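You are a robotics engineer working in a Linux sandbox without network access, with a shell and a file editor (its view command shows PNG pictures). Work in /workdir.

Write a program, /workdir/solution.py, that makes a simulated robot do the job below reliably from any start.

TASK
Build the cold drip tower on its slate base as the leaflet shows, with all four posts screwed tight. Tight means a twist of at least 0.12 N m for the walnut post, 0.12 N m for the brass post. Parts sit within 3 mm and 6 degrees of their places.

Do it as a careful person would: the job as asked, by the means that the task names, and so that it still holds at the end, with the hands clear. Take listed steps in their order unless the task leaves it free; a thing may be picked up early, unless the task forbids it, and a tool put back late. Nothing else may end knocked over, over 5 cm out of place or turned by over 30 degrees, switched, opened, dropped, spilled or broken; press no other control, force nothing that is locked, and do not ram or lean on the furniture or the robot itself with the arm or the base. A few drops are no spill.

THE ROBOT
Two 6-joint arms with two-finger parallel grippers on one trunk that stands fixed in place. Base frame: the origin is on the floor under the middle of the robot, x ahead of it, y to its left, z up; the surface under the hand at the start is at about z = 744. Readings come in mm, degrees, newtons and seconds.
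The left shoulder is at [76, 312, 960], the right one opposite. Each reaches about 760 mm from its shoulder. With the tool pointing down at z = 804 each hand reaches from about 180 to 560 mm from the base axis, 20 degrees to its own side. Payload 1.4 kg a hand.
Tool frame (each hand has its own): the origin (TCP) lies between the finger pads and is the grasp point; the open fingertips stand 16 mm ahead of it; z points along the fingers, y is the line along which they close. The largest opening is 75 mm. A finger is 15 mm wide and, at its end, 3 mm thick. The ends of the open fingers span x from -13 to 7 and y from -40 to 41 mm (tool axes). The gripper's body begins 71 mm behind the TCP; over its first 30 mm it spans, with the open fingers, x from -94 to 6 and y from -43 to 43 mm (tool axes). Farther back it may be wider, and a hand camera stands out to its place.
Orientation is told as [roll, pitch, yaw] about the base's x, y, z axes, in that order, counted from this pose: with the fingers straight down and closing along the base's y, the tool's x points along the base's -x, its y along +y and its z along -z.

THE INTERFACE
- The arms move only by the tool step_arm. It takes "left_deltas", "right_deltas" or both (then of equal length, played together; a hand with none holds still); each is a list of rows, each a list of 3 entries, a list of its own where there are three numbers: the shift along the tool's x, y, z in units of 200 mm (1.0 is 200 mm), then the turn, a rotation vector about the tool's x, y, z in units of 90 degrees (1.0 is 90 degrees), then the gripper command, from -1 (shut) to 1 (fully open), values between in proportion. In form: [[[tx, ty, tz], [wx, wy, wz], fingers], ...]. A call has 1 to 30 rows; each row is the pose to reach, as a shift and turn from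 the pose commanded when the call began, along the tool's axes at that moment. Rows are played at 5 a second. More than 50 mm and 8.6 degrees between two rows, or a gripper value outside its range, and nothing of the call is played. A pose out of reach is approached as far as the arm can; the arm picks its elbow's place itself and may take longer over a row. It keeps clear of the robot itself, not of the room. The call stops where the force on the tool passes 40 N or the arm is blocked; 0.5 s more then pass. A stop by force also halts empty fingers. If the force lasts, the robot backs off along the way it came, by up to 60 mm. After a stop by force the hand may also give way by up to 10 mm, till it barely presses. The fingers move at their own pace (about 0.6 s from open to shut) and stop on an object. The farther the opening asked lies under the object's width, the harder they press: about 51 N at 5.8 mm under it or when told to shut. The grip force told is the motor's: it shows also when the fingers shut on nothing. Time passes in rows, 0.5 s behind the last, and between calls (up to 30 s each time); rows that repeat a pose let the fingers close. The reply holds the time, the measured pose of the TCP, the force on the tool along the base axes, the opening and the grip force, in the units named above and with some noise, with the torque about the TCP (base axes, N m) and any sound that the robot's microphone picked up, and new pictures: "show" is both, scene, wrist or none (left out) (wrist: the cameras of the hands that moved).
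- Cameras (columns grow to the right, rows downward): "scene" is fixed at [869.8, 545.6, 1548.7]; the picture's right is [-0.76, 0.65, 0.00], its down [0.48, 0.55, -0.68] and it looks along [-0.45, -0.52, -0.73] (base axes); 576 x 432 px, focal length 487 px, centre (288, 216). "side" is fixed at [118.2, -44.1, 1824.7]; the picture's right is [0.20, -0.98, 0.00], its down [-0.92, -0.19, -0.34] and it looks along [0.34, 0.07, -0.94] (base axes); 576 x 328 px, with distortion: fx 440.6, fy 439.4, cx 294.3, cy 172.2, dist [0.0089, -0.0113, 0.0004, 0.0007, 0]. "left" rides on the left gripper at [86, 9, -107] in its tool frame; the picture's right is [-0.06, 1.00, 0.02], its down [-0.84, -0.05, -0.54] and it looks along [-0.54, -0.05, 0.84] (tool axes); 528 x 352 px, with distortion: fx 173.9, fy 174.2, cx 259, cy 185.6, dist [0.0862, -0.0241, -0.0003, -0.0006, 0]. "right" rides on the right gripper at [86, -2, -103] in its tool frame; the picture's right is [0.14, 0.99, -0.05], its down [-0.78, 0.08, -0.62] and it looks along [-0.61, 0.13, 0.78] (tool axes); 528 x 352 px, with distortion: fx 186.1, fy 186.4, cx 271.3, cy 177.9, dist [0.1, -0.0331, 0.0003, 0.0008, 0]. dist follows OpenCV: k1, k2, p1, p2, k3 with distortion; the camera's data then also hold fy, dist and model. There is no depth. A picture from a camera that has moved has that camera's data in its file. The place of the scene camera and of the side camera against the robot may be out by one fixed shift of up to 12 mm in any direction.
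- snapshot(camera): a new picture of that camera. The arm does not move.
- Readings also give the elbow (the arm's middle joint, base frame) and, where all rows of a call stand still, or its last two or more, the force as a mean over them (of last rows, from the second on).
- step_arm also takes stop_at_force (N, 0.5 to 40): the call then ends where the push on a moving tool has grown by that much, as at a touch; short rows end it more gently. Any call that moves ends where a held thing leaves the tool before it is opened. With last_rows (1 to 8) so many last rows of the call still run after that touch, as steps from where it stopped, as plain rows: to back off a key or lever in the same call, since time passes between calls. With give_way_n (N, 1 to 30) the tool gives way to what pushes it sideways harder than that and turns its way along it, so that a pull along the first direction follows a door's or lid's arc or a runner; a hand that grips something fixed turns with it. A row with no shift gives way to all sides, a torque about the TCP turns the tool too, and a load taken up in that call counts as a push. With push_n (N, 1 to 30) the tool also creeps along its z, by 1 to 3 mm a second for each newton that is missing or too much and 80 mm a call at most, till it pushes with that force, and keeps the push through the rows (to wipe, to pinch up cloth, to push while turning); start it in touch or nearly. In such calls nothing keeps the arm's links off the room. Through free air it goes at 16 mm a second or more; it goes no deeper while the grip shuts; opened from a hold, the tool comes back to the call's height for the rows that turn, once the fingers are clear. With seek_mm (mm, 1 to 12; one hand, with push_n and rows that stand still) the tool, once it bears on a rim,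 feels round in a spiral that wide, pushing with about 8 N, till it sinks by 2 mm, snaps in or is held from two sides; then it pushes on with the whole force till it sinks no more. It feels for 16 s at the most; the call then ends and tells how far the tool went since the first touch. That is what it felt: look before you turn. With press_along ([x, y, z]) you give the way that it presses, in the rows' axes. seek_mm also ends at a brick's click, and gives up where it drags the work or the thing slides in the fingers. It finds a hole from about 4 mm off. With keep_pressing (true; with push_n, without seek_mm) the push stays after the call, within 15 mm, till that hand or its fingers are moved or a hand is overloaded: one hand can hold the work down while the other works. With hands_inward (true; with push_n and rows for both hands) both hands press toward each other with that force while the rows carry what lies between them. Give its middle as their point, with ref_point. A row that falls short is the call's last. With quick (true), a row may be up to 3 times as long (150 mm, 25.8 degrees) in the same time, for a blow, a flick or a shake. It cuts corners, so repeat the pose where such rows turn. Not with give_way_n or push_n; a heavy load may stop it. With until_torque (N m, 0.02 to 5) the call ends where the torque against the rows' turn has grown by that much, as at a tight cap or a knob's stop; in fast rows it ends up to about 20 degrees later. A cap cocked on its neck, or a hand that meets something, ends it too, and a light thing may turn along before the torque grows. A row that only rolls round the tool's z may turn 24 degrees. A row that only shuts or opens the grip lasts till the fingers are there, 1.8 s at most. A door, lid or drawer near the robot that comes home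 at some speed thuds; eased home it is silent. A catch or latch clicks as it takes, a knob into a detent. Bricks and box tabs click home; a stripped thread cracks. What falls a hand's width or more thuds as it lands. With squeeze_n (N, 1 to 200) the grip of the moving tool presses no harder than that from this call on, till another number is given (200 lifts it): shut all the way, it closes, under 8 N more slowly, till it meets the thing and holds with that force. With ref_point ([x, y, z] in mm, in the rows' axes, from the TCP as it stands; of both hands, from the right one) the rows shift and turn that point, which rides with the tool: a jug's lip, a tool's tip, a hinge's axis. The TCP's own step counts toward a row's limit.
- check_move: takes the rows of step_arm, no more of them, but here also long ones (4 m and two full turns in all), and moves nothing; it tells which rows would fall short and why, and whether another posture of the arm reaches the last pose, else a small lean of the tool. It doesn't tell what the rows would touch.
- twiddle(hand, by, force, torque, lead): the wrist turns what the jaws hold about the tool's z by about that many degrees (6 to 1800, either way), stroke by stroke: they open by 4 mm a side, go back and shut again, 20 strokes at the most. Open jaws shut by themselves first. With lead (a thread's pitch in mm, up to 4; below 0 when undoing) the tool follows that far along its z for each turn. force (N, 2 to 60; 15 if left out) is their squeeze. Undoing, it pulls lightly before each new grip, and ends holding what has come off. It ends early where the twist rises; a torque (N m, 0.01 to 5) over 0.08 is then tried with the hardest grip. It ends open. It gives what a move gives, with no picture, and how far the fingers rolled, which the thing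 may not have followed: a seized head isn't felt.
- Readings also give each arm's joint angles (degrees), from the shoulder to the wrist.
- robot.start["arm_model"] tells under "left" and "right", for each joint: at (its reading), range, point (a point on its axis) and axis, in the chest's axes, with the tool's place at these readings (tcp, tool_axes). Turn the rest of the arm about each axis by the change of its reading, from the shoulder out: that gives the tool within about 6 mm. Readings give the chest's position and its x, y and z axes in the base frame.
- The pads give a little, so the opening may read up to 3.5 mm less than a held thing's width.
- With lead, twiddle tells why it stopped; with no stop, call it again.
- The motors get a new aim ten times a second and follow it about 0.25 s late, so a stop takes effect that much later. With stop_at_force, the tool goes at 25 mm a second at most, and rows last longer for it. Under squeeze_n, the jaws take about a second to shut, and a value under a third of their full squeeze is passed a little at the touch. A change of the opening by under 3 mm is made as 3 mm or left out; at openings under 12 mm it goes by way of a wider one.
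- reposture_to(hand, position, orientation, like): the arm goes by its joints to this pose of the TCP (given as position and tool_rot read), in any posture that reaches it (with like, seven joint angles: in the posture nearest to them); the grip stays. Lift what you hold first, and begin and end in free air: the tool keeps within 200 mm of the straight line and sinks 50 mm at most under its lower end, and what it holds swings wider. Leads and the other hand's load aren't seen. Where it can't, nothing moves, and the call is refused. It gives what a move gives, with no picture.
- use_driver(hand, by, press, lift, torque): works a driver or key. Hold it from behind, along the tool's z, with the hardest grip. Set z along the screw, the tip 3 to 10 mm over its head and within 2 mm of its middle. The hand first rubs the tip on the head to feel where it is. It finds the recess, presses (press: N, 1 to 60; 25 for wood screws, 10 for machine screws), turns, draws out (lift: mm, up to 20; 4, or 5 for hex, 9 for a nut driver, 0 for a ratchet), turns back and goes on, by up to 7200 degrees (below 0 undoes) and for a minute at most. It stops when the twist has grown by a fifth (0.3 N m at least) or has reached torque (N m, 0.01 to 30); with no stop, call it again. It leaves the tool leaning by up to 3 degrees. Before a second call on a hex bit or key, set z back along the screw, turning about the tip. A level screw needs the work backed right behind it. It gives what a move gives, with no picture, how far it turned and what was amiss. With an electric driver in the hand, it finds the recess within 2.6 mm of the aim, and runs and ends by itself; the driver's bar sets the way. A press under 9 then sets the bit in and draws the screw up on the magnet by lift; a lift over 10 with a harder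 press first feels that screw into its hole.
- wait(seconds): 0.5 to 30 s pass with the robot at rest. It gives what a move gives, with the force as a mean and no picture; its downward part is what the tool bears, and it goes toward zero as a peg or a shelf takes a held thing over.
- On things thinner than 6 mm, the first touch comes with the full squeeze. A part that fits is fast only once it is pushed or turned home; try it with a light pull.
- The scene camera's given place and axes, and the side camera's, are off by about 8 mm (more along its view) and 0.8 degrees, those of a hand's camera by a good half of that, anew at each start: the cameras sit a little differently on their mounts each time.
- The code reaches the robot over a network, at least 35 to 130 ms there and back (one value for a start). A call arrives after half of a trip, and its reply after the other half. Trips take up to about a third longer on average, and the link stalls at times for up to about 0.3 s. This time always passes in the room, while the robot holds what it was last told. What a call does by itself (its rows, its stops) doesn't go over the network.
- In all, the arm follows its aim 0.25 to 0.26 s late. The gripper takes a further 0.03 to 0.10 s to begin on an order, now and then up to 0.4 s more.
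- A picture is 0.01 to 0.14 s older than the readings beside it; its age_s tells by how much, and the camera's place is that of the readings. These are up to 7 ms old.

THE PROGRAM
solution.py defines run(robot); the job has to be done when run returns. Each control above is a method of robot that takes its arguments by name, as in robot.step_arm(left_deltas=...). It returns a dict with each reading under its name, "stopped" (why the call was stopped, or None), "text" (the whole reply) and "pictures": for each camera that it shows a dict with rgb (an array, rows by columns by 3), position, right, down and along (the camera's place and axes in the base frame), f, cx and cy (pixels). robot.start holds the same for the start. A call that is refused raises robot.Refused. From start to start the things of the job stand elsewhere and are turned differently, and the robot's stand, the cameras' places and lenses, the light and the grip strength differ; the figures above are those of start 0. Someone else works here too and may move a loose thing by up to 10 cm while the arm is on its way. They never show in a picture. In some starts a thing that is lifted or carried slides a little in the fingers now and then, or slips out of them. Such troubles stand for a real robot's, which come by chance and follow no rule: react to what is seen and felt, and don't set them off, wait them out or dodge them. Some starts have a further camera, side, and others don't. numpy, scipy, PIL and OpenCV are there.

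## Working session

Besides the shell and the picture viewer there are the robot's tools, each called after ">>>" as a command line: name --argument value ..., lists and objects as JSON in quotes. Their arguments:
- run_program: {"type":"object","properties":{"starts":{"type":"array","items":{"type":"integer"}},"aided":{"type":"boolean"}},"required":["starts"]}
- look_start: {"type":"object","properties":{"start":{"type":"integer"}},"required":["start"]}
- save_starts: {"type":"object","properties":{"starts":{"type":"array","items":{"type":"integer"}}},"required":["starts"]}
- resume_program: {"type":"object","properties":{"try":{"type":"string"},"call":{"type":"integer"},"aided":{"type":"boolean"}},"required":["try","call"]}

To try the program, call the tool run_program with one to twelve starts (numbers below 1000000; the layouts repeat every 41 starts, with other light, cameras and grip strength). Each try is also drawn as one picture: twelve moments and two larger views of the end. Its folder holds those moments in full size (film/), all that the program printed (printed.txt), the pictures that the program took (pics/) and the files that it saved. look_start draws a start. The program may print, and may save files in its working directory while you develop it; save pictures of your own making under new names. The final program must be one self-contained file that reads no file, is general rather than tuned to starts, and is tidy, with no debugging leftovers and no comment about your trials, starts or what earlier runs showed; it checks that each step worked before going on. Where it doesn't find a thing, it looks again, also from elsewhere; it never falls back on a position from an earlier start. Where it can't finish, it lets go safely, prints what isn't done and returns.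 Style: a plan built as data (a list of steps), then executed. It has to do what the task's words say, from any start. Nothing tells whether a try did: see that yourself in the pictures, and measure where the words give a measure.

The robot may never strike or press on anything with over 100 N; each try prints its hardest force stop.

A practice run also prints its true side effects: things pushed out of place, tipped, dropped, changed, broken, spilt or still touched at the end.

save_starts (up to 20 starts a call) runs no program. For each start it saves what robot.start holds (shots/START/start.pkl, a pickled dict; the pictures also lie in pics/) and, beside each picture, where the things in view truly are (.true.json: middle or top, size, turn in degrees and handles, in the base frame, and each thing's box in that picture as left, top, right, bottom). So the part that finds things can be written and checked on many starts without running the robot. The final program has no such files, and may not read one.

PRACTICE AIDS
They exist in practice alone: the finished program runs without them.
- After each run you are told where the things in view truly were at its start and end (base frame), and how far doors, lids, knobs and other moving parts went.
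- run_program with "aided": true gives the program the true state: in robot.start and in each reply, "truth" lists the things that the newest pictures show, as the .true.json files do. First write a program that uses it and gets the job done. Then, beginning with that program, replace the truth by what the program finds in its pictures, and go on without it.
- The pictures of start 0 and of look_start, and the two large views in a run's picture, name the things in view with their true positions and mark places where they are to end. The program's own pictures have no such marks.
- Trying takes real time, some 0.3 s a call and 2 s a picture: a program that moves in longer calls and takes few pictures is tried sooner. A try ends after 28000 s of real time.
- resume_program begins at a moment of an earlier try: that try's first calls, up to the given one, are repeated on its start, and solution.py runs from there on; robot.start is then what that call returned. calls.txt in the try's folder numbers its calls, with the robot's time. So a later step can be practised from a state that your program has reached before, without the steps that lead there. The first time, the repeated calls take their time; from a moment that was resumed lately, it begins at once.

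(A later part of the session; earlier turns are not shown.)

```bash
cd /workdir && cat src/d_finding.py
```

```text
# ----------------------------------------------------------------- finding

CELL = 4.0
AREA_LOW, AREA_HIGH = np.array([120.0, -680.0]), np.array([760.0, 680.0])
AREA = np.stack(np.meshgrid(*map(np.arange, AREA_LOW, AREA_HIGH, (CELL, CELL)), indexing="ij"), axis=-1)
DIRECTIONS = 12
LEAST_SCORE, SURE_SCORE = 0.2, 0.38
FOUND_SPREAD = (2, 2, 2, 3, 3, 2)


def at_height(spots, z):
    return np.concatenate([spots, np.full(spots.shape[:-1] + (1,), z)], axis=-1)


def on_map(raster, points):
    index = np.clip(np.rint((points[..., :2] - AREA_LOW) / CELL), 0, np.array(raster.shape) - 1).astype(int)
    return raster[index[..., 0], index[..., 1]]


def in_batches(function, rows):
    return np.concatenate([function(batch) for batch in np.array_split(rows, len(rows) // 1500 + 1)])


def tint(rgb):
    level = np.log(np.maximum(rgb, 0) + 8)
    return np.stack([level.mean(axis=-1), level[..., 0] - level[..., 1], level[..., 1] - level[..., 2]], axis=-1)


def table_grey(views, height):
    """The tint of the bare table in one camera's views."""
    spots = at_height(AREA[30:-20:3, 50:-40:3], height)
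    tints = []
    for view in views:
        pixels, seen = view.sees(spots)
        tints.append(tint(view.lookup(view.smooth, pixels[seen])))
    tints = np.concatenate(tints)
    warmth = tints[:, 1] + tints[:, 2]
    cool = tints[warmth < np.percentile(warmth, 15) + 0.12]
    return np.r_[np.percentile(cool[:, 0], 60), np.median(cool[:, 1:], axis=0)]


def triangulate(matches):
    points = []
    for first, second, a, b in matches:
        a, b, line = rotated(first.pose, a), rotated(second.pose, b), second.eye - first.eye
        normal = np.cross(a, b)
        depth = np.sum(np.cross(line, b) * normal, axis=1) / norm(normal) ** 2
        good = (norm(normal) > 0.25) & (np.abs(unit(normal) @ line) < 2) & (depth > 150)
        points.append((first.eye + a * depth[:, None])[good])
    return np.concatenate(points)


def edge_maps(view):
    """The edges' strength and direction, and at half size their spread-out strength for each direction."""
    image = cv2.GaussianBlur(view.smooth, (0, 0), 0.6)
    dx, dy = cv2.Sobel(image, -1, 1, 0) / 8, cv2.Sobel(image, -1, 0, 1) / 8
    xx, xy, yy = (dx * dx).sum(axis=2), (dx * dy).sum(axis=2), (dy * dy).sum(axis=2)
    size, angle = np.sqrt(xx + yy), np.arctan2(2 * xy, xx - yy) / 2
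    strength = size ** 2 / (size ** 2 + 8) * np.sqrt(size / (cv2.dilate(size, np.ones((7, 7), np.uint8)) + 1e-6))
    disc = cv2.getStructuringElement(cv2.MORPH_ELLIPSE, (5, 5))
    spread = [cv2.dilate(strength * cv2.pow(np.cos(angle - np.float32(k * np.pi / DIRECTIONS)), 10), disc)[::2, ::2]
              for k in range(DIRECTIONS)]
    return np.float16(np.dstack([strength, angle])), np.uint8(255 * np.array(spread))


class Finder:
    """Searches a set of views for parts, by their colours and outlines."""

    SAMPLES = 48

    def __init__(self, world, views):
        self.world, self.views = world, views
        self.maps = {view: edge_maps(view) for view in views}
        self.rasters, self.outlines = {}, {}
        self.random = np.random.default_rng(0)
        for view in views:
            world.aim(view)

    @staticmethod
    def nearness(view, points):
        return 1 / (1 + (norm(points - view.eye) / (view.focus[0] + 200)) ** 6)

    def raster(self, colour, height):
        """For each cell of the table's area, how well the views agree on this colour at this height."""
        level = round(height / CELL)
        if (colour, level) not in self.rasters:
            spots = at_height(AREA, level * CELL).reshape(-1, 3)
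            spread, *shades = np.array(COLOURS[colour], np.float32)
            votes, total = np.zeros((2, len(spots)), np.float32)
            for view in self.views:
                weights = self.nearness(view, spots)
                cells = np.flatnonzero(weights > 0.08)
                pixels, seen = view.sees(spots[cells])
                cells, tints = cells[seen], tint(view.lookup(view.smooth, pixels[seen])) - self.world.greys[view.hand]
                misses = [np.square((tints - shade) / spread).sum(axis=1) for shade in shades]
                votes[cells] += weights[cells] * np.exp(-0.2 * np.min(misses, axis=0))
                total[cells] += weights[cells]
            self.rasters[colour, level] = np.float16(votes / (total + 0.1)).reshape(AREA.shape[:2])
        return self.rasters[colour, level]

    def colour_scores(self, shape, poses):
        scores = np.ones(len(poses))
        for colour, spots in shape.paint:
            points = placed(poses, spots * self.world.scale)
            levels, found = np.rint(points[..., 2] / CELL), np.zeros(points.shape[:2])
            for level in np.unique(levels):
                found[levels == level] = on_map(self.raster(colour, level * CELL), points[levels == level])
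            scores *= found.mean(axis=1) ** (1 / len(shape.paint))
        return scores

    def _outline(self, shape, way):
        """An even choice of a shape's edge points and tangents, as seen from one direction."""
        if (shape, way) not in self.outlines:
            eye = unit(np.array(way, float)) * 320
            samples, seen = shape.outline(eye[None])
            point, tangent, first, second = np.moveaxis(samples[seen], 1, 0)
            across = np.cross(tangent, unit(eye - point))
            border = np.sum(across * first, axis=1) * np.sum(across * second, axis=1) > 0
            share = np.cumsum(norm(across) * np.where(border, 1, 0.4))
            chosen = np.searchsorted(share, (np.arange(self.SAMPLES) + 0.5) / self.SAMPLES * share[-1])
            self.outlines[shape, way] = np.r_[point[chosen], (point + 0.5 * tangent)[chosen]]
        return self.outlines[shape, way]

    def _strengths(self, view, pixels, across, spread):
        sharp, wide = self.maps[view]
        if spread:
            column, row = np.moveaxis(np.rint(pixels / 2).astype(int), -1, 0)
            return wide[np.rint(across * DIRECTIONS / 180).astype(int) % DIRECTIONS, row, column] / 255
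        found = view.lookup(sharp, pixels)
        return found[..., 0] * np.cos(found[..., 1] - across * RAD) ** 10

    def edge_scores(self, shape, poses, spread):
        votes, total = np.zeros((2, len(poses)))
        middles = placed(poses, EZ * shape.height / 2)
        for view in self.views:
            weights = self.nearness(view, middles)
            near = np.flatnonzero((weights > 0.12) & view.project(middles)[1])
            if len(near) == 0:
                continue
            eyes = np.einsum("nij,ni->nj", poses[near, :3, :3], view.eye - poses[near, :3, 3])
            ways = np.rint(unit(eyes) * 7).astype(int)
            _, first, index = np.unique(ways @ (400, 20, 1), return_index=True, return_inverse=True)
            outlines = np.array([self._outline(shape, tuple(way)) for way in ways[first].tolist()])
            pixels, seen = view.sees(placed(poses[near], outlines[index] * self.world.scale))
            seen, across = seen[:, :self.SAMPLES], heading(pixels[:, self.SAMPLES:] - pixels[:, :self.SAMPLES]) + 90
            strengths = self._strengths(view, pixels[:, :self.SAMPLES] * seen[..., None], across, spread)
            votes[near] += weights[near] * np.mean(strengths * seen, axis=1)
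            total[near] += weights[near] * seen.mean(axis=1)
        return votes / (total + 0.15)

    def _climb(self, shape, poses, freedom):
        """Improve each pose by ever smaller random twists about the part's middle."""
        middle = shift(EZ * shape.height * self.world.scale / 2)
        rests, count = poses[:, 2, :3], len(poses)
        for size, spread in ((1, 1), (1, 1), (0.6, 1), (0.6, 0), (0.4, 0), (0.3, 0), (0.2, 0), (0.12, 0)):
            twists = self.random.normal(size=(count, 40, 6)) * freedom * size
            twists[:, 0] = 0
            tried = twisted((poses @ middle)[:, None], twists) @ inverse(middle)
            scores = self.edge_scores(shape, tried.reshape(-1, 4, 4), spread).reshape(count, -1)
            scores -= 0.05 * norm(tried[..., 2, :3] - rests[:, None])
            poses = tried[np.arange(count), scores.argmax(axis=1)]
        return poses, scores.max(axis=1)

    def _apart(self, shape, poses, others):
        """Which poses keep the part out of the other things."""
        scale = self.world.scale
        spots = np.concatenate([spots for _, spots in shape.paint] + [[EZ * shape.height / 2]])
        points, apart = placed(poses, spots * scale), np.ones(len(poses), bool)
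        for thing in others:
            local = placed(inverse(self.world.pose_of(thing)), points) / scale
            extent = np.abs(thing.shape.edges[:, 0, :2]).max(axis=0)
            inside = (np.all(np.abs(local[..., :2]) < extent, axis=-1) & (norm(local[..., :2]) < thing.shape.radius)
                      & (local[..., 2] > -12) & (local[..., 2] < (thing.shape.height + 6 if thing.shape.round else 16)))
            apart &= inside.mean(axis=1) < 0.25
        return apart

    def search(self, shape, attitude, levels, others, where=None):
        """The best (score, pose) pairs of a shape resting in this attitude on one of the levels."""
        lying = is_lying(attitude)
        turns = turn(EZ, np.arange(0, 360, 20) if lying else [0] if shape.round else np.arange(0, 180, 6))
        coarse = 1 if shape.round and shape.radius < 20 else 2
        spots = AREA[::coarse, ::coarse].reshape(-1, 2)
        if self.world.top is not None:
            spots = spots[on_map(self.world.top, spots) > -CELL]
        if self.world.clutter is not None:
            spots = spots[self.world.clutter.query(at_height(spots, self.world.table + 30))[0] > 36]
        if where is not None:
            spots = spots[norm(spots - where[:2]) < 170]
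        poses, scores, most = np.zeros((0, 4, 4)), np.zeros(0), 15000 if len(turns) == 1 else 4000
        for level, turning in product(levels, turns):
            tried = shift(at_height(spots, level)) @ turning @ attitude
            found = in_batches(lambda batch: self.colour_scores(shape, batch), tried)
            likely = np.flatnonzero(found > (scores[-1] if len(scores) == most else 0.2))
            likely = likely[in_batches(lambda batch: self._apart(shape, batch, others), tried[likely])]
            poses, scores = np.r_[poses, tried[likely]], np.r_[scores, found[likely]]
            order = np.argsort(-scores)[:most]
            poses, scores = poses[order], scores[order]
        if len(poses) == 0:
            return []
        poses = poses[scores > 0.5 * scores[0]]
        scores = in_batches(lambda batch: self.edge_scores(shape, batch, 1), poses) * np.sqrt(scores[:len(poses)])
        marks = placed(poses, np.array([(0, 0, 0), (0, 0, min(shape.height, 30))])).reshape(-1, 6)
        peaks = []
        while len(peaks) < 10 and scores.max() > 0:
            peaks.append(scores.argmax())
            scores[norm(marks - marks[peaks[-1]]) < 11] = 0
        tilt = min(6, 250 / shape.radius) * (lying or 20 < shape.radius < 100)
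        freedom = (2.5, 2.5, 1.5, tilt, tilt, 6 * lying if shape.round else 2)
        poses, scores = self._climb(shape, poses[peaks], np.array(freedom))
        scores *= np.sqrt(self.colour_scores(shape, poses)) * self._apart(shape, poses, others)
        scores *= (poses[:, 2, :3] @ attitude[2, :3]) ** 2
        return [(scores[k], poses[k]) for k in np.argsort(-scores)]

    def grope(self, thing, spread, axes):
        """Move a thing to where its outline fits best, within a wide spread about its believed pose."""
        carrier = self.world.carrier(thing, self.views[0].postures)
        transfer = twist_transfer(axes[:3, 3], np.zeros(3))
        for size, blurred in ((1, 1), (0.5, 1), (0.25, 1), (0.12, 0), (0.06, 0)):
            twists = np.r_[np.zeros((1, 6)), self.random.normal(size=(int(200 + 1500 * size), 6))] * spread * size
            tried = twisted(thing.pose, twists @ transfer.T)
            thing.pose = tried[self.edge_scores(thing.shape, carrier @ tried, blurred).argmax()]

    def find(self, shape, least_score, where=None):
        """The pose of the likeliest part of this shape that the world does not hold yet."""
        world = self.world
        others = [t for t in world.things if not t.holder and (t.shape is BOARD) == (shape is BOARD)]
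        others += [t for t in world.phantoms if t.shape is shape]
        levels = [world.table] + [world.table + BOARD.height * world.scale] * (shape is not BOARD)
        if where is not None and norm(where[:2] - world.base.pose[:2, 3]) < 150:
            levels += [world.pose_of(t)[2, 3] + 2 * t.shape.box[2] * world.scale
                       for t in others if not t.shape.round and (t.parent or t is world.base)]
        found = self.search(shape, np.eye(4), levels, others, where)
        if shape.height > 2.2 * shape.radius and not (found and found[0][0] > SURE_SCORE):
            found += self.search(shape, lying_attitude(shape, world.scale), levels, others, where)
        score, pose = max(found, key=lambda pair: pair[0], default=(0, None))
        return pose if score > least_score else None

    def table_top(self):
        """Rasters of the distance to the table's edge, and to the nearest spot that is not bare table."""
        bare = (self.raster("table", self.world.table) > 0.4).astype(np.uint8)
        bare = cv2.morphologyEx(bare, cv2.MORPH_OPEN, np.ones((5, 5), np.uint8))
        patch = max(cv2.findContours(bare, cv2.RETR_EXTERNAL, cv2.CHAIN_APPROX_SIMPLE)[0], key=cv2.contourArea)
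        corners = [(placed(t.pose, t.shape.edges[:, 0] * self.world.scale)[:, :2] - AREA_LOW)[:, ::-1] / CELL
                   for t in self.world.things]
        hull = cv2.convexHull(np.concatenate([patch[:, 0]] + corners).astype(np.int32))
        top = cv2.fillConvexPoly(np.zeros_like(bare), hull, 1)
        inside, beyond, free = (CELL * cv2.distanceTransform(mask, cv2.DIST_L2, 3) for mask in (top, 1 - top, bare * top))
        return inside - beyond, free


def lying_attitude(shape, scale):
    return shift(EZ * 0.95 * shape.radius * scale) @ turn(EY, 90) @ shift(-EZ * shape.height * scale / 2)


def find_base(finder, rough_height):
    """Locate the base, and with it the table's height and the size of the parts."""
    world, found = finder.world, []
    for world.scale in (0.94, 1.0, 1.06):
        found += [(score, world.scale, pose)
                  for score, pose in finder.search(BASE, np.eye(4), rough_height + np.arange(-28, 5, 8), [])]
    score, world.scale, pose = max(found, key=lambda entry: entry[0], default=(0, 1.0, None))
    if score < SURE_SCORE:
        raise Failed("the slate base was not found")
    world.base = world.add(BASE, aligned(pose, EZ), (3, 3, 3, 0.05, 0.05, 2))
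    Adjustment(world, finder.views).fit_edges([world.base], rounds=3)


def seat_on_supports(world, things):
    """Tell the model that the parts which seem to stand flat on the table or a board do so."""
    adjustment, terms = Adjustment(world, []), []
    for thing in things:
        under = [t for t in world.things if t.shape is BOARD and t is not thing
                 and np.abs(placed(inverse(t.pose), thing.pose[:3, 3]))[:2].max() < BOARD.box[0] * world.scale]
        support, rise = (under[0], BOARD.height * world.scale) if under else (world.base, 0)
        miss = np.r_[support.pose[2, 3] + rise - thing.pose[2, 3], np.cross(thing.pose[:3, 2], EZ)[:2] / RAD]
        if abs(miss[0]) < 4 and lean(thing.pose) * RAD * thing.shape.radius < 2.5:
            links = np.zeros((3, len(adjustment.gone)))
            links[:, thing.slot] = np.eye(6)[2:5]
            links[0, support.slot.start + 2] = -1
            weights = np.diag(np.array([0.7, 0.1, 0.1]) ** -2)
            terms.append((links, weights, weights @ miss))
    adjustment.apply(adjustment.solve(terms))


def find_parts(finder, shapes, where=None):
    """Add those of the shapes to the world that the views show, the plainest first."""
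    world, things, shapes = finder.world, [], sorted(shapes, key=lambda s: (s is SERVER, -s.radius * s.height))
    for least_score in (SURE_SCORE, LEAST_SCORE):
        for shape in list(shapes):
            pose = finder.find(shape, least_score, where)
            if pose is not None:
                things.append(world.add(shape, pose, FOUND_SPREAD))
                shapes.remove(shape)
    Adjustment(world, finder.views).fit_edges(things)
    seat_on_supports(world, things)


def find_base_again(finder):
    """Locate the base after it has been shifted, with all that stands on it."""
    world, old = finder.world, finder.world.base.pose
    score, pose = (finder.search(BASE, np.eye(4), [world.table], [], old[:3, 3]) + [(0, None)])[0]
    if score < LEAST_SCORE:
        raise Failed("the slate base was not found")
    turned = (heading(pose[:, 0]) - heading(old[:, 0]) + 90) % 180 - 90
    world.base.pose = twisted(old, np.r_[(pose - old)[:2, 3], 0, 0, 0, turned])
    world.loosen(world.base.slot, 6 * LOOSE_DRIFT)
    Adjustment(world, finder.views).fit_edges([world.base], rounds=3)


def shown_shares(sightings, leniency=0.15):
    """For each thing that the views should show, how much of its expected outline they do show.

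    The share exceeds that in the worst view by no more than the leniency.
    """
    shares = {}
    for thing, found in sightings.items():
        weights, supports = np.array([s.trust.sum() for s in found]), np.array([s.support for s in found])
        if weights.sum() > 6:
            shares[thing] = np.min(supports[weights > 12] + leniency, initial=weights @ supports / weights.sum())
    return shares


def unsettle(world, views, thing):
    """Allow that a thing has slid in the fingers or in its seat, or has been pushed along the table."""
    if thing.holder or thing.seat:
        axes = shift(-thing.pose[:3, 3]) if thing.holder else np.eye(4)
        spread = np.array((6, 0.5, 6, 1, 10, 1) if thing.holder else (4, 4, 6, 6, 6, 2))
        Finder(world, views).grope(thing, spread, axes)
        world.loosen(thing.slot, spread / 3, axes)
    else:
        world.loosen((world.base if thing.parent else thing).slot, 7 * LOOSE_DRIFT)


def track(world, views, things, wanted, least_share):
    """Fit the things to the views; returns the shown shares.

    Where wanted things are missed, the fit is tried with more doubt about the arms, then about those things.
    """
    world.drift(things, views[0].postures)
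    steady = [t for t in things if not t.holder and not t.seat]
    adjustment = Adjustment(world, views)
    first = shown_shares(adjustment.fit_edges(things, steady))
    missed = [t for t in wanted if first.get(t, 1) < least_share + (0.25 if t.holder else 0.1)]
    if not missed:
        return first
    for doubt, moved in ((2.5, []), (0.5, missed)):
        adjustment.undo()
        for slot in world.quirk_slots.values():
            world.loosen(slot, doubt * QUIRK_SPREAD)
        for thing in moved:
            unsettle(world, views, thing)
        shares = shown_shares(Adjustment(world, views).fit_edges(things, [t for t in steady if t not in moved], rounds=3))
        if sum(shares.get(t, 0) - max(first[t] + 0.08, least_share) for t in missed) > 0:
            return shares
    adjustment.undo()
    Adjustment(world, views).fit_edges([t for t in things if first.get(t, 1) >= least_share], steady)
    return first


def find_clutter(world, points):
    """Those feature points that crowd above the table and belong to no part, such as the leaflet's."""
    points = points[(points[:, 2] > world.table + 25) & (points[:, 0] > 200)]
    for thing in world.things:
        points = points[thing.shape.distance(placed(inverse(thing.pose), points) / world.scale) > 30]
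    points = np.unique(np.rint(points / 8), axis=0) * 8
    return cKDTree(points[cKDTree(points).query_ball_point(points, 30, return_length=True) > 8])


def survey(world, views, shapes):
    """Calibrate arms and cameras on the first views, and find everything on the table."""
    for hand in SIDE:
        fit_mount(world, [view for view in views if view.hand == hand])
    matches = match_features(world, views)
    Adjustment(world, views).fit_features(matches)
    points = triangulate(matches)
    rough_height = np.percentile(points[(np.abs(points[:, :2] - (400, 0)) < (200, 420)).all(axis=1), 2], 20)
    for hand in SIDE:
        world.greys[hand] = table_grey([view for view in views if view.hand == hand], rough_height - BOARD.height)
    finder = Finder(world, views)
    find_base(finder, rough_height)
    find_parts(finder, [BOARD, BOARD])
    world.top, world.bare = finder.table_top()
    find_parts(finder, shapes + [HOLDER])
    world.pegs = np.array([t.pose[:2, 3] for t in world.things if t.shape in (WALNUT_POST, BRASS_POST, FINIAL)])
    world.clutter = find_clutter(world, points)
```

```bash
cd /workdir && cat src/e_motion.py; cat dev/dlib.py dev/evt.py
```

```text
# ------------------------------------------------------------------ motion

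# Of each joint: degrees of friction, bare and per N m of load, of give per N m, and of droop.
BARE_FRICTION = np.array([0.39, 0.35, 0.3, 0.7, 0.84, 0.9])
LOAD_FRICTION = np.array([0, 0.11, 0.11, 0.3, 0.6, 0])
SOFTNESS = np.array([0.7, 0.7, 0.7, 2.9, 5.7, 5.7])
DROOP = np.array([0, 0.25, 0.22, 0, 0, 0])
SHAKE_SIGNS = np.array([1, 1, -1, 1, -1, 1])
MOST_ROWS = 30


def friction(joints):
    """By how much each joint's command has to lead before the joint moves."""
    return BARE_FRICTION + LOAD_FRICTION * np.abs(gravity_torques(joints))


def bearing(joints, loads):
    """What the commands need more to bear straight down with these loads, told in mm of the arm's give."""
    rise = jacobian(link_frames(np.eye(4), joints))[2]
    return -np.outer(loads, SOFTNESS * rise / (SOFTNESS @ rise ** 2))


def tool_pose(place, azimuth, tilt):
    """The tool at a place, with its fingers tilted from straight down toward the azimuth."""
    return shift(place) @ turn(EZ, azimuth) @ turn(EY, 180 - np.asarray(tilt))


def line_between(start, end, count):
    return twisted(start, np.outer(np.arange(1, count + 1) / count, twist_between(start, end)))


def row_sizes(poses):
    """Each step between the poses, as a share of what one row may do."""
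    steps = inverse(poses[:-1]) @ poses[1:]
    return np.maximum(norm(steps[:, :3, 3]) / 50, Rotation.from_matrix(steps[:, :3, :3]).magnitude() / RAD / 8.6)


class Arms:
    """Moves the soft, sticky arms to true poses, and takes their cameras' pictures."""

    def __init__(self, robot, world):
        self.robot, self.world = robot, world
        self.commands = {hand: read_joints(hand, robot.start) for hand in SIDE}
        self.openings = dict.fromkeys(SIDE, FULL_OPENING)
        self.droops = dict.fromkeys(SIDE, DROOP)
        self.postures = {hand: posture_of(hand, robot.start, self.commands[hand]) for hand in SIDE}
        self.reply, self.views, self.adrift = robot.start, {}, set()

    def joints(self, hand):
        return self.world.true_joints(hand, self.postures[hand])

    def tool(self, hand):
        return self.world.tool(hand, self.postures[hand])

    def offsets(self, hand):
        """How much the true joint angles exceed the readings."""
        return self.world.offsets(hand, self.postures[hand].joints, self.postures[hand].terms)

    def readings_for(self, hand, joints):
        """What the joints read when they truly stand at these angles."""
        return joints - [self.world.offsets(hand, near, error_terms(near, near)) for near in joints - self.offsets(hand)]

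    def readings_at(self, hand, poses):
        return self.readings_for(hand, backward(self.world.stands[hand], poses))

    def _note(self, reply):
        self.reply = reply
        self.postures = {hand: posture_of(hand, reply, self.commands[hand]) for hand in SIDE}

    def _resume(self, hand):
        """After a stop the arms' commands are unknown; set one anew to where its arm is."""
        joints = self.postures[hand].joints
        with suppress(self.robot.Refused):
            reply = self.robot.reposture_to(hand=hand, position=self.reply[hand + "_position"],
                                            orientation=self.reply[hand + "_tool_rot"], like=self.reply[hand + "_joint angles"])
            self.commands[hand] = joints
            self._note(reply)
            self.adrift.remove(hand)

    def _rows(self, hand, commands, openings):
        """The rows for joint commands; those that are just out of reach are drawn toward the last one."""
        commands, fingers = commands.copy(), np.clip(2 * openings / FULL_OPENING - 1, -1, 1).tolist()
        for _ in range(4):
            moves = inverse(forward(STANDS[hand], self.commands[hand])) @ forward(STANDS[hand], commands)
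            twists = [twist_between(np.eye(4), move) for move in moves]
            rows = {hand + "_deltas": [[(twist[:3] / 200).tolist(), (twist[3:] / 90).tolist(), value]
                                       for twist, value in zip(twists, fingers)]}
            short = re.search(r"fall short: row (\d[\d, ]*)", self.robot.check_move(**rows)["text"])
            if not short:
                return rows
            numbers = [int(number) - 1 for number in re.findall(r"\d+", short[1])]
            commands[numbers] += np.clip(commands[-1] - commands[numbers], -0.6, 0.6)
        raise Failed(f"a move of the {hand} arm is out of reach")

    def move(self, hand, commands, opening=None, **options):
        """Send joint commands as rows; a new opening is ordered from the second row on."""
        opening = self.openings[hand] if opening is None else opening
        for side in sorted(self.adrift):
            self._resume(side)
        way = np.array([self.commands[hand], *commands])
        counts = (row_sizes(forward(STANDS[hand], way)) / 0.9).astype(int)
        commands = np.concatenate([np.linspace(a, b, count + 2)[1:] for a, b, count in zip(way, way[1:], counts)])
        for first in range(0, len(commands), MOST_ROWS):
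            part = commands[first:first + MOST_ROWS]
            try:
                rows = self._rows(hand, part, np.r_[self.openings[hand], np.full(len(part) - 1, opening)])
                reply = self.robot.step_arm(**rows, **options)
            except self.robot.Refused as refusal:
                raise Failed(f"a move of the {hand} arm was refused: {refusal}") from refusal
            stopped = reply["stopped"] or ("out of reach" if "out of reach" in reply["text"] else None)
            self.commands[hand], self.openings[hand] = part[-1], opening
            if stopped:
                self.commands, self.adrift = {side: read_joints(side, reply) for side in SIDE}, set(SIDE)
            self._note(reply)
            if stopped:
                raise Failed(f"the {hand} arm was stopped: {stopped}")

    def _leading(self, hand, joints):
        """Commands that run ahead of a way through true joint angles by the joints' friction."""
        anchor, pull, commands = self.postures[hand].joints, np.zeros(6), []
        for reading in self.readings_for(hand, joints):
            moving = np.abs(reading - anchor) > 0.05
            pull, anchor = np.where(moving, np.sign(reading - anchor), pull), np.where(moving, reading, anchor)
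            commands.append(reading + pull * friction(reading) - self.droops[hand])
        return commands

    def travel(self, hand, corners, pace=0.62):
        """Go through true joint angles, easing in and out."""
        corners = [self.joints(hand), *corners]
        way = np.concatenate([np.linspace(a, b, 40) for a, b in zip(corners, corners[1:])])
        gone = np.r_[0, np.cumsum(row_sizes(forward(STANDS[hand], way)) + 1e-6)]
        count = int(gone[-1] / pace) + 3
        speeds = np.minimum(np.minimum(np.arange(count), np.arange(count)[::-1]) + 1, 3)
        marks = np.cumsum(speeds) / speeds.sum() * gone[-1]
        commands = self._leading(hand, np.transpose([np.interp(marks, gone, column) for column in way.T]))
        self.move(hand, commands + commands[-1:])

    def follow(self, hand, poses):
        commands = self._leading(hand, backward(self.world.stands[hand], poses))
        self.move(hand, commands + commands[-1:])

    def glide(self, hand, *poses, step=8.0):
        """Go along straight lines through true poses."""
        way = [self.tool(hand)]
        for pose in poses:
            twist = twist_between(way[-1], pose)
            way.extend(line_between(way[-1], pose, int(max(norm(twist[:3]) / step, norm(twist[3:]) / min(step, 7))) + 1))
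        self.follow(hand, np.array(way[1:]))

    def _shake(self, hand, goals, sizes):
        """Go through joint readings with a shake that frees the joints from their friction; returns the miss."""
        shake = np.outer(sizes * np.resize((1, 1, -1, -1), len(sizes)), SHAKE_SIGNS * friction(goals[-1]))
        self.move(hand, goals - self.droops[hand] + shake)
        return self.postures[hand].joints - goals[-1]

    def settle(self, hand, pose, learning=0.0):
        """Come to rest on a nearby pose; in free air the miss tells how the arm droops."""
        miss = self._shake(hand, self.readings_at(hand, pose[None]), np.r_[np.linspace(2, 0.8, 16), 0])
        self.droops[hand] = self.droops[hand] + learning * np.clip(miss, -0.6, 0.6)

    def lower(self, hand, pose, gap, depth, load=0.0):
        """Sink slowly from `gap` above a pose to `depth` below it; returns the load that the arm then bears down with."""
        count = min(MOST_ROWS - 9, int(gap + depth + load / 2) + 1)
        heights = np.interp(np.arange(count + 9), (-1, count), (gap, -depth))
        goals = self.readings_at(hand, raised(pose, heights))
        self._shake(hand, goals + bearing(goals[0], np.interp(np.arange(count + 9), (-1, 4), (0, load))),
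                    np.r_[np.full(count, 1.6), np.linspace(1.5, 0.8, 8), 0])
        return load + depth + (self.tool(hand) - pose)[2, 3]

    def feel(self, hand, pose, gap, depth, radius):
        """The same, but at the pose the hand feels round in a circle with a light load."""
        rows = np.arange(MOST_ROWS)
        heights = np.interp(rows, (-1, 4, 19, 23), (gap, -1.5, -1.5, -depth))
        circle = turn(EZ, 52 * rows)[:, :3, 0] * np.interp(rows, (5, 12, 19, 22), (0, radius, radius, 0))[:, None]
        goals = self.readings_at(hand, shift(circle) @ raised(pose, heights))
        self._shake(hand, goals + bearing(goals[5], np.interp(rows, (4, 7, 19, 23), (0, 4, 4, 0))),
                    np.interp(rows, (21, 28, 29), (1.6, 0.8, 0)))

    def grip(self, hand, opening, **options):
        """Let the arm rest where it is and move the fingers; returns the opening that they reach."""
        self.move(hand, [self.postures[hand].joints - self.droops[hand]] * 3, opening, **options)
        return self.postures[hand].opening

    def look(self, hand):
        picture = self.robot.snapshot(camera=hand)["pictures"][hand]
        self.views[hand] = view = View(hand, picture, dict(self.postures))
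        self.world.aim(view)
        return view
import pickle, time, traceback, os, glob
np.set_printoptions(precision=2, suppress=True, linewidth=200)
class Tap:
    def __init__(s, robot):
        s.r = robot; s.start = robot.start; s.Refused = robot.Refused; s.n = 0; s.log = []; s.t = robot.start['time']; s.truth = robot.start.get('truth')
    def __getattr__(s, name):
        f = getattr(s.r, name)
        def call(**kw):
            o = f(**kw); s.n += 1; s.t = o.get('time', s.t); s.truth = o.get('truth') or s.truth
            s.log.append((name, kw, {k: v for k, v in o.items() if k != 'pictures'}))
            if name == 'check_move' and 'short' in o['text']: say('SHORT', o['text'][:160])
            return o
        return call
SHAPES = {s.name: s for s in list(globals().values()) if isinstance(s, Shape)}
class Pk(pickle.Pickler):
    def persistent_id(s, o):
        if isinstance(o, Shape): return 'S' + o.name
        if isinstance(o, Tap): return 'T'
        if isinstance(o, type) and o.__module__ == Shape.__module__ and globals().get(o.__name__) is o: return 'C' + o.__name__
class Un(pickle.Unpickler):
    def persistent_load(s, k): return SHAPES[k[1:]] if k[0] == 'S' else globals()[k[1:]] if k[0] == 'C' else TAP
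TAP = None
def dump(o, name):
    with open(name, 'wb') as f: Pk(f).dump(o)
def undump(name): return Un(open(name, 'rb')).load()
def say(*a): print(f'[{TAP.n} {TAP.t:.0f}s]', *[round(float(x), 3) if isinstance(x, (float, np.floating)) else x for x in a], file=open('say.txt', 'a'), flush=True)
def overlay(S, name):
    views = list({id(s.view): s.view for l in S.values() for s in l}.values())
    for v in views:
        im = cv2.resize(v.rgb, None, fx=3, fy=3, interpolation=cv2.INTER_CUBIC)
        for l in S.values():
            for s in l:
                if s.view is v:
                    for p, q in zip(s.pixels + s.normals * s.moved[:, None], s._matches(s.moved, .8).max(1)):
                        cv2.circle(im, tuple(np.rint((p + .5) * 3 - .5).astype(int).tolist()), 1, (0, 255, 0) if q > .3 else (255, 0, 255), -1)
        cv2.imwrite(f'{name}{v.hand[0]}.jpg', im[::-1, ::-1, ::-1], [1, 80])
LAST = {}
def nm(t): return t.shape.name.replace(' ', '_')
def hook(owner, name, after=None, before=None):
    old = globals()[name] if owner is None else getattr(owner, name)
    def new(*a, **k):
        memo = before(*a, **k) if before else None
        r = old(*a, **k)
        if after: after(r, memo, *a, **k)
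        return r
    if owner is None: globals()[name] = new
    else: setattr(owner, name, new)
hook(None, 'shown_shares', before=lambda S, *a, **k: LAST.update(S=S))
def _obs(r, m, W, hands, wanted):
    overlay(LAST['S'], f'o{TAP.n:04d}')
    say(' obs', ''.join(h[0] for h in hands), ' '.join(f'{nm(t)}={r.get(t, -1):.2f}' for t in wanted), '|', ' '.join(f'{nm(t)}={v:.2f}' for t, v in r.items() if t not in wanted), 'upd', twist_between(m, wanted[0].pose).round(1), 's', W.world.scale)
hook(Watcher, 'observe', _obs, lambda W, hands, wanted: wanted[0].pose)
def _mis(r, m, b, t, seat):
    R = b.world.goal(seat); p = inverse(R) @ b.world.pose_of(t, b.arms.postures); key = (TAP.n, round(r[0], 2))
    if r[0] < 30 and LAST.get('m') != key: say('  MISFIT', nm(t), 'held' if t.holder else 'free', rotated(R, p[:3, 3]).round(1), 'askew', round(r[2], 1), 'entry', round(seat.entry, 1))
    LAST['m'] = key
hook(Builder, 'misfit', _mis)
hook(Arms, 'settle', lambda r, m, A, h, pose, learning=0: say(' settle', h[0], twist_between(pose, A.tool(h)).round(1), 'miss', A.droops[h]))
for _n in ('lower', 'feel'): hook(Arms, _n, lambda r, m, A, h, pose, gap, depth, c=0, _n=_n: say('', _n, h[0], round(depth, 1), c, twist_between(raised(pose, -depth), A.tool(h)).round(1), A.postures[h].opening))
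hook(Watcher, 'examine', before=lambda W, t: say('EXAMINE', nm(t)))
hook(Arms, 'grip', lambda r, m, A, h, o, **k: say(' grip', h[0], o, k, '->', r, A.reply[h + '_finger_force']) if o == 0 else 0)
hook(Arms, 'follow', lambda r, m, A, h, poses: say(' follow', h[0], len(poses), twist_between(poses[-1], A.tool(h)).round(1), 'tz', A.reply[h + '_torque'][2]))
hook(Arms, 'travel', lambda r, m, A, h, c: say(' travel', h[0], len(c), A.tool(h)[:3, 3].round(), twist_between(forward(A.world.stands[h], c[-1]), A.tool(h)).round(1)))
hook(Planner, 'grasp', lambda g, m, P, t, seat, sp: say(' plan', nm(t), P.world.pose_of(t)[:3, 3].round(), 'lean', round(lean(P.world.pose_of(t))), g.hand, 'tilt', round(heading(-g.way[0][2, [2, 0]])), 'grip', GRIPS[t.shape].index(g.grip), 'merit', round(g.merit, 1), 'RELAY' * (g.seat is not seat)))
hook(Planner, 'sweep', lambda r, m, *a: say(' sweep', r[0], len(r[1]) * 8 - 8, 180 - lean(r[1][0])))
hook(Watcher, 'seek', lambda r, m, W, sh, where=None: say('SEEK', [s.name for s in sh], where, '->', [(nm(t), t.pose[:3, 3].round(), round(lean(t.pose))) for t in W.world.things if t not in m]), lambda W, *a: list(W.world.things))
hook(Builder, 'recover', before=lambda b, f: say('FAILED', f[-1], 'in', '>'.join(x.name for x in traceback.extract_tb(f[-1].__traceback__) if x.name != 'new')))
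hook(Builder, 'carry_out', lambda r, m, b, s: say('DONE', s.name, round(TAP.t - m), 's'), lambda b, s: (checkpoint(b, s), say('STEP', s.name), TAP.t)[2])
def save_all():
    pickle.dump(TAP.log, open('calls.pkl', 'wb')); pickle.dump(TAP.start, open('start.pkl', 'wb'))
    if 'EV' in globals(): pickle.dump(EV, open('events.pkl', 'wb'))
def key_of(o): return '_'.join(str(round(x / 4)) for x in o['left_position'] + o['right_position'])
def checkpoint(b, step):
    b.next = PLAN.index(step); dump(b, f'c{TAP.n:04d}.pkl'); o = b.arms.reply
    print(TAP.n, TAP.t, *o['left_position'], *o['right_position'], file=open('index.txt', 'a'))
def boot(robot):
    global TAP
    TAP = Tap(robot); o = robot.start
    if o['time'] > 1:
        for f in sorted(glob.glob('/workdir/runs/*/index.txt'))[::-1]:
            for row in np.loadtxt(f, ndmin=2):
                if abs(row[1] - o['time']) < 35 and norm(row[2:] - (o['left_position'] + o['right_position'])) < 2:
                    TAP.n = int(row[0]); say('resumed', f); return undump(f'{f[:-9]}c{TAP.n:04d}.pkl')
    b = Builder(TAP); b.begin(); b.next = 0; say('scale', b.world.scale, len(b.world.things)); return b
def main(b):
    try:
        for step in PLAN[b.next:LIMIT]: b.carry_out(step)
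    except Failed as f: print('STOPPED', step.name, f); say('STOPPED', f)
    b.finish()
LIMIT = 99
def run(robot):
    t0 = time.time()
    try: main(boot(robot))
    except Exception: traceback.print_exc(limit=-3, file=__import__('sys').stdout); say('CRASH', traceback.format_exc())
    say('END real', round(time.time() - t0), 'cpu', round(time.process_time())); save_all()
EV = []; DEPTH = [0]
def tid(t): return t and t.slot.start
def top(owner, name, make):
    old = globals()[name] if owner is None else getattr(owner, name)
    def new(*a, **k):
        DEPTH[0] += 1
        try: r = old(*a, **k)
        finally: DEPTH[0] -= 1
        if not DEPTH[0]: EV.append((name, TAP.n, make(r, *a, **k)))
        return r
    if owner is None: globals()[name] = new
    else: setattr(owner, name, new)
hook(None, 'posture_of', lambda r, m, h, o, c, *a: setattr(r, 'raw', (TAP.n if TAP else 0, r.joints, r.opening, c)))
hook(Arms, 'look', lambda v, m, *a: setattr(v, 'raw', (v.hand, sum(n == 'snapshot' for n, _, _ in TAP.log) - 1, {h: p.raw for h, p in v.postures.items()})))
def _things(w): return [(tid(t), t.shape.name, t.pose, t.holder, tid(t.parent), t.seat is not None) for t in w.things]
top(None, 'survey', lambda r, w, V, sh: ([v.raw for v in V], _things(w)))
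top(None, 'track', lambda r, w, V, th, wanted, least: ([v.raw for v in V], [tid(t) for t in th], [tid(t) for t in wanted], least, {tid(t): s for t, s in r.items()}, _things(w), TAP.truth))
top(None, 'find_parts', lambda r, f, sh, where=None: ([v.raw for v in f.views], [s.name for s in sh], where, _things(f.world)))
top(None, 'find_base_again', lambda r, f: ([v.raw for v in f.views],))
top(World, 'reset', lambda r, w, t, pose, spread, axes=np.eye(4), holder=None, parent=None: (tid(t), pose, spread, axes, holder, tid(parent)))
top(World, 'loosen', lambda r, w, slot, spread, axes=np.eye(4): (slot.start, spread, axes))
```

```bash
cd /workdir && sed -n 1,330p src/c_vision.py
```

```text
# ---------------------------------------------------------------- pictures

ROBOT_SOLIDS = np.array([block((-160, -430, 790), (160, 430, 860)), block((-100, -110, 0), (100, 110, 790)),
                         block((-60, -60, 0), (60, 60, 1800))]
                        + [prism(0, *profile) @ inverse(stand) for stand in STANDS.values()
                           for profile in (((56, -100), (66, 30)), ((66, 30), (36, 130)))])
ROBOT_SHADE = ROBOT_SOLIDS[:3] - (0, 0, 0, 8)


@dataclass
class Posture:
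    """An arm's readings, and what turns them into true joint angles."""
    joints: np.ndarray
    opening: float
    terms: np.ndarray
    slack: np.ndarray


def error_terms(joints, command):
    """What each joint's error is made of: an offset, sag and play under its load, backlash and a gain."""
    load = gravity_torques(joints)
    terms = [np.ones(6), load, np.tanh(load / 0.05), np.tanh((command - joints) / 0.4), joints / 100]
    return np.hstack([np.diag(term) for term in terms])


def posture_of(hand, reply, command):
    joints = read_joints(hand, reply)
    return Posture(joints, reply[hand + "_gripper_width"], error_terms(joints, command), np.zeros(6))


TERM_SPREAD = np.array([[0.6, 0.9, 1.0, 3.0, 2.0, 2.5], [0.01, 0.07, 0.13, 0.45, 0.6, 0.5],
                        [0.01, 0.1, 0.1, 0.2, 0.2, 0.1], [0.2, 0.05, 0.05, 0.1, 0.15, 0.2], [0.4] * 6]).ravel()
USUAL_ERRORS = np.r_[np.zeros(24), 0.2, 0.3, 0.3, 0.3, 0, 0]
MOUNT_SPREAD = np.array([2.7, 2.7, 5.3, 0.3, 0.3, 0.3])
STAND_SPREAD = np.array([12.0, 3.5, 4.5, 0.25, 0.4, 0.1])
STAND_PITCH = -0.75
QUIRK_SPREAD = np.array([0.16, 0.22, 0.22, 0.3, 0.3, 0.3])
SLACK_SPREAD = np.array([0.05, 0.04, 0.04, 0.07, 0.07, 0.08])


class View:
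    """A picture from a hand camera, with the postures of both arms at that time."""

    def __init__(self, hand, picture, postures):
        self.hand, self.postures, self.posture = hand, postures, postures[hand]
        self.rgb = np.asarray(picture["rgb"], np.uint8)
        self.smooth = cv2.GaussianBlur(self.rgb.astype(np.float32), (0, 0), 0.6)
        self.size = np.array(self.rgb.shape[1::-1])
        self.focus = np.array([picture["f"], picture.get("fy", picture["f"])])
        self.centre = np.array([picture["cx"], picture["cy"]]) - 0.5
        self.lens = np.array(picture.get("dist", np.zeros(5)), float)
        r2 = np.linspace(0, 3, 100) ** 2
        rising = 1 + 3 * self.lens[0] * r2 + 5 * self.lens[1] * r2 ** 2 > 0.5
        self.field = r2[np.cumprod(rising) > 0][-1]
        self.pose = np.eye(4)
        self.free = np.ones(self.rgb.shape[:2], np.uint8)

    @property
    def eye(self):
        return self.pose[:3, 3]

    def project(self, points):
        """Pixels of the points, and whether they fall inside the picture."""
        local = (points - self.eye) @ self.pose[:3, :3]
        depth = np.maximum(local[..., 2], 1e-3)
        x, y = local[..., 0] / depth, local[..., 1] / depth
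        r2 = x * x + y * y
        ahead = r2 < self.field
        r2 = np.minimum(r2, self.field)
        k1, k2, p1, p2 = self.lens[:4]
        gain = 1 + r2 * (k1 + k2 * r2) + 2 * (p1 * y + p2 * x) * ahead
        pixels = np.stack([x * gain + p2 * r2, y * gain + p1 * r2], axis=-1) * self.focus + self.centre
        return pixels, ahead & np.all((pixels > 2) & (pixels < self.size - 3), axis=-1)

    def rays(self, pixels):
        """Directions of the pixels in the camera's frame."""
        flat = ((pixels - self.centre) / self.focus).reshape(-1, 1, 2)
        flat = cv2.undistortPointsIter(flat, np.eye(3), self.lens, None, None, (3, 30, 1e-7))
        return unit(np.c_[flat[:, 0], np.ones(len(flat))])

    def lookup(self, image, pixels):
        index = np.clip(np.rint(pixels), 0, self.size - 1).astype(int)
        return image[index[..., 1], index[..., 0]]

    def sees(self, points):
        pixels, inside = self.project(points)
        return pixels, inside & (self.lookup(self.free, pixels) > 0)

    def colours(self, pixels):
        spots = pixels.reshape(len(pixels), -1, 2).astype(np.float32)
        found = cv2.remap(self.smooth, spots, None, cv2.INTER_CUBIC, borderMode=cv2.BORDER_REPLICATE)
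        return found.reshape(pixels.shape[:-1] + (3,))

    def mask_gripper(self, tool, margin):
        self.free[:] = 1
        for corners in gripper_hulls(self.posture.opening):
            pixels = np.clip(self.project(placed(tool, corners))[0], -3000, 3000)
            cv2.fillConvexPoly(self.free, cv2.convexHull(np.rint(pixels).astype(np.int32)), 0)
        self.free = cv2.erode(self.free, np.ones((2 * margin + 1,) * 2, np.uint8))

    def trace(self, samples):
        """Edge samples in the picture: pixels, outward normals, length per mm, and trust."""
        points = samples[..., 0, :]
        pixels = self.project(points)[0]
        along, first, second = ((self.project(points + 0.1 * samples[..., k, :])[0] - pixels) * 10
                                for k in (1, 2, 3))
        normals = unit(along)[..., ::-1] * (1, -1)
        first, second = np.sum(first * normals, axis=-1), np.sum(second * normals, axis=-1)
        normals *= np.where(first + second > 0, -1, 1)[..., None]
        border = first * second > 0
        narrow = np.minimum(np.abs(first), np.abs(second))
        broad = np.maximum(np.abs(first), np.abs(second))
        trust = np.where(border, np.clip(broad / 4, 0.2, 1), 0.6 * np.clip(narrow - 3, 0, 1))
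        return pixels, normals, norm(along), trust, border


def agreement(offsets, strengths, moved, width):
    """How well each of the edges found agrees with an outline that is moved by so many pixels."""
    return strengths * np.exp(-0.5 * ((offsets - moved[..., None]) / width) ** 2)


class Sighting:
    """The edges that a view shows near the expected outline of one thing."""

    PEAKS = 4
    NOISE = 0.55

    def __init__(self, view, samples, spacing, origin, links, covariance, least_reach):
        pixels, normals, stretch, trust, border = view.trace(samples)
        keep = trust > 0.1
        self.pixels, self.normals, self.points = pixels[keep], normals[keep], samples[keep, 0]
        self.border = border[keep]
        self.trust = (trust * np.minimum(stretch * spacing / 2.5, 1))[keep]
        gradient = np.stack([np.sum((view.project(self.points + 0.1 * axis)[0] - self.pixels) * self.normals, axis=1)
                             for axis in np.eye(3)], axis=1) * 10
        arms = self.points - origin
        self.slopes = np.c_[gradient, np.cross(arms, gradient) * RAD, np.sum(arms * gradient, axis=1) / 100,
                            self.normals, self.border]
        self.view, self.links = view, links
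        own = self.slopes[:, :7]
        doubt = np.sqrt(np.sum(own @ (links @ covariance @ links.T) * own, axis=1))
        self.doubt = max(np.percentile(doubt, 80) if keep.any() else 0, least_reach)
        self.moved = np.zeros(len(own))
        self.looseness = 0.2 + 0.3 * min(self.doubt, 3)
        self.support = 0.0

    def search(self):
        """Find the strongest edges across the outline."""
        reach = min(np.ceil(2.5 * self.doubt + 2), 14)
        steps = np.arange(-reach - 1, reach + 1.1, 0.5)
        sideways = self.normals[:, ::-1] * (1, -1)
        grid = (self.pixels[:, None, None] + self.normals[:, None, None] * steps[:, None, None]
                + sideways[:, None, None] * np.array([-1.2, 0, 1.2])[:, None])
        strip = self.view.colours(grid)
        line = strip.mean(axis=2)
        rise = norm(line[:, 2:] - line[:, :-2])
        slant = norm(strip[:, 1:-1, 2] - strip[:, 1:-1, 0]) / 2.4
        before, here, after = rise[:, :-2], rise[:, 1:-1], rise[:, 2:]
        strength = here ** 2 / (here ** 2 + 16) / (1 + (2.2 * slant[:, 1:-1] / (here + 1)) ** 4)
        strength *= here / (cv2.dilate(rise, np.ones((1, 13), np.uint8))[:, 1:-1] + 1e-6)
        strength *= (here > before) & (here >= after)
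        place = steps[2:-2] + 0.25 * (after - before) / np.maximum(2 * here - before - after, 1e-6)
        best = np.argsort(-strength, axis=1)[:, :self.PEAKS]
        self.strengths = np.take_along_axis(strength, best, axis=1)
        self.offsets = np.clip(np.take_along_axis(place, best, axis=1), -20, 20)

    def _matches(self, moved, width):
        return agreement(self.offsets, self.strengths, moved, width)

    def equations(self, width):
        """Normal equations for the state, with this picture's own small shift and blur taken out."""
        matches = self._matches(self.moved, width)
        total = matches.sum(axis=1) + 1e-9
        aims = np.sum(matches * self.offsets, axis=1) / total
        weighted = self.slopes.T * (self.trust * total / (total + 0.15) / self.NOISE ** 2)
        matrix, vector = weighted @ self.slopes, weighted @ aims
        own = matrix[7:, 7:] + np.diag(np.array([self.looseness, self.looseness, 0.15]) ** -2)
        self.own = np.linalg.solve(own, np.c_[matrix[7:, :7], vector[7:]])
        reduced = np.c_[matrix[:7, :7], vector[:7]] - matrix[:7, 7:] @ self.own
        return reduced[:, :7], reduced[:, 7]

    def follow(self, step):
        """Move the outline by a step of the state; in its support, edges of a rare direction count for more."""
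        change = self.links @ step
        own = self.own[:, 7] - self.own[:, :7] @ change
        self.moved = self.slopes @ np.r_[change, own]
        self.looseness = np.sqrt(0.12 ** 2 + 0.35 * own[:2] @ own[:2])
        matches = self._matches(self.slopes[:, :7] @ change, 0.9).max(axis=1)
        weights = self.trust * np.where(self.border, 1, 0.4)
        weights /= np.sum(self.normals @ (self.normals.T * weights @ self.normals) * self.normals, axis=1) / weights.sum() + 0.2
        self.support = np.minimum(1.5 * matches, 1) @ weights / weights.sum()


# ------------------------------------------------------------- world model

HELD_DRIFT = np.array([0.4, 0.25, 0.4, 0.2, 0.4, 0.2])
LOOSE_DRIFT = np.array([0.5, 0.5, 0.02, 0.005, 0.005, 0.3])


@dataclass(eq=False)
class Thing:
    """A part; its pose is in the frame of the hand that holds it, or of the thing it is built on.

    It has a seat while it is not yet known to sit there; once built in, it keeps within its play about its home.
    """
    shape: Shape
    pose: np.ndarray
    slot: slice
    holder: str = None
    parent: "Thing" = None
    seat: "Seat" = None
    home: np.ndarray = None
    play: np.ndarray = None


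@dataclass
class Seat:
    """Where a part is to stand: a pose on each of its supports.

    The part enters its fit at the height `entry` over that place, is free of
    everything at `clear`, and may be let go at `drop` when it is within `leeway` of the middle.
    Into a snug seat it has to be pushed, and it cannot be drawn out of that again.
    """
    supports: list
    pose: np.ndarray
    entry: float = 0.0
    clear: float = 0.0
    drop: float = 0.0
    snug: bool = False
    leeway: float = 6.0


class World:
    """One joint estimate of the arms' errors, the cameras' mounts, the parts' scale and poses.

    What the error terms leave unexplained is an arm's quirk, which holds only near the posture of its last picture.
    """

    SCALE = 0

    def __init__(self, start):
        self.scale = 1.0
        self.base = self.top = self.bare = self.clutter = self.pegs = None
        self.things, self.phantoms = [], []
        self.greys = {}
        self.covariance = np.array([[2.5 ** 2]])
        self.errors, self.stands, self.mounts = {}, {}, {}
        self.quirks, self.anchors = dict.fromkeys(SIDE, np.zeros(6)), dict.fromkeys(SIDE, JOINT_LOW)
        self.error_slots, self.quirk_slots, self.stand_slots, self.mount_slots = {}, {}, {}, {}
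        for hand in SIDE:
            picture = start["pictures"][hand]
            camera = shift(picture["position"])
            axes = np.transpose([picture["right"], picture["down"], picture["along"]])
            camera[:3, :3] = Rotation.from_matrix(axes).as_matrix()
            self.mounts[hand] = inverse(read_pose(hand, start)) @ camera
            self.errors[hand] = USUAL_ERRORS
            self.stands[hand] = STANDS[hand] @ turn(EY, STAND_PITCH)
            self.error_slots[hand] = self._new_slot(TERM_SPREAD)
            self.quirk_slots[hand] = self._new_slot(QUIRK_SPREAD)
            self.stand_slots[hand] = self._new_slot(STAND_SPREAD)
            self.mount_slots[hand] = self._new_slot(MOUNT_SPREAD, attitude_of(self.mounts[hand]))

    @property
    def table(self):
        return self.base.pose[2, 3]

    def _new_slot(self, spread, axes=np.eye(4)):
        slot = slice(len(self.covariance), len(self.covariance) + len(spread))
        self.covariance = np.pad(self.covariance, (0, len(spread)))
        self.loosen(slot, spread, axes)
        return slot

    def loosen(self, slot, spread, axes=np.eye(4)):
        """Add doubt to a slot; for a pose, along and about the axes of a frame set off from its origin."""
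        turning = np.eye(len(spread))
        if len(spread) == 6:
            turning = twist_transfer(axes[:3, 3], np.zeros(3)) @ np.kron(np.eye(2), axes[:3, :3])
        self.covariance[slot, slot] += turning @ np.diag(np.square(spread)) @ turning.T

    def add(self, shape, pose, spread):
        self.things.append(Thing(shape, pose, self._new_slot(spread)))
        return self.things[-1]

    def reset(self, thing, pose, spread, axes=np.eye(4), holder=None, parent=None):
        thing.pose, thing.holder, thing.parent, thing.seat = pose, holder, parent, None
        thing.home, thing.play = pose, np.array(spread)
        self.covariance[thing.slot] = 0
        self.covariance[:, thing.slot] = 0
        self.loosen(thing.slot, spread, axes)

    def familiarity(self, hand, joints):
        return np.exp(-(norm(joints - self.anchors[hand]) / 35) ** 2)

    def _fade(self, slot, kept, spread):
        self.covariance[slot] *= kept
        self.covariance[:, slot] *= kept
        self.loosen(slot, np.sqrt(1 - kept ** 2) * spread)

    def drift(self, things, postures):
        """Allow for what may have changed since the last pictures."""
        for hand, posture in postures.items():
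            kept = 0.995 * self.familiarity(hand, posture.joints)
            self.quirks[hand], self.anchors[hand] = kept * self.quirks[hand], posture.joints
            self._fade(self.quirk_slots[hand], kept, QUIRK_SPREAD)
            self.loosen(self.error_slots[hand], 0.01 * TERM_SPREAD)
        for thing in things:
            if thing.parent and not thing.seat:
                thing.pose = twisted(thing.home, 0.96 * twist_between(thing.home, thing.pose))
                self._fade(thing.slot, 0.96, thing.play)
            else:
                self.loosen(thing.slot, HELD_DRIFT if thing.holder else LOOSE_DRIFT)

    def offsets(self, hand, joints, terms):
        """How much the true joint angles exceed these readings."""
        return terms @ self.errors[hand] + self.familiarity(hand, joints) * self.quirks[hand]

    def true_joints(self, hand, posture):
        return posture.joints + self.offsets(hand, posture.joints, posture.terms) + posture.slack

    def frames(self, hand, posture):
        return link_frames(self.stands[hand], self.true_joints(hand, posture))

    def tool(self, hand, posture):
        return self.frames(hand, posture)[6]

    def carrier(self, thing, postures=None):
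        """The frame in which a thing's pose is kept."""
        if thing.holder:
            return self.tool(thing.holder, postures[thing.holder])
        return self.pose_of(thing.parent, postures) if thing.parent else np.eye(4)
```

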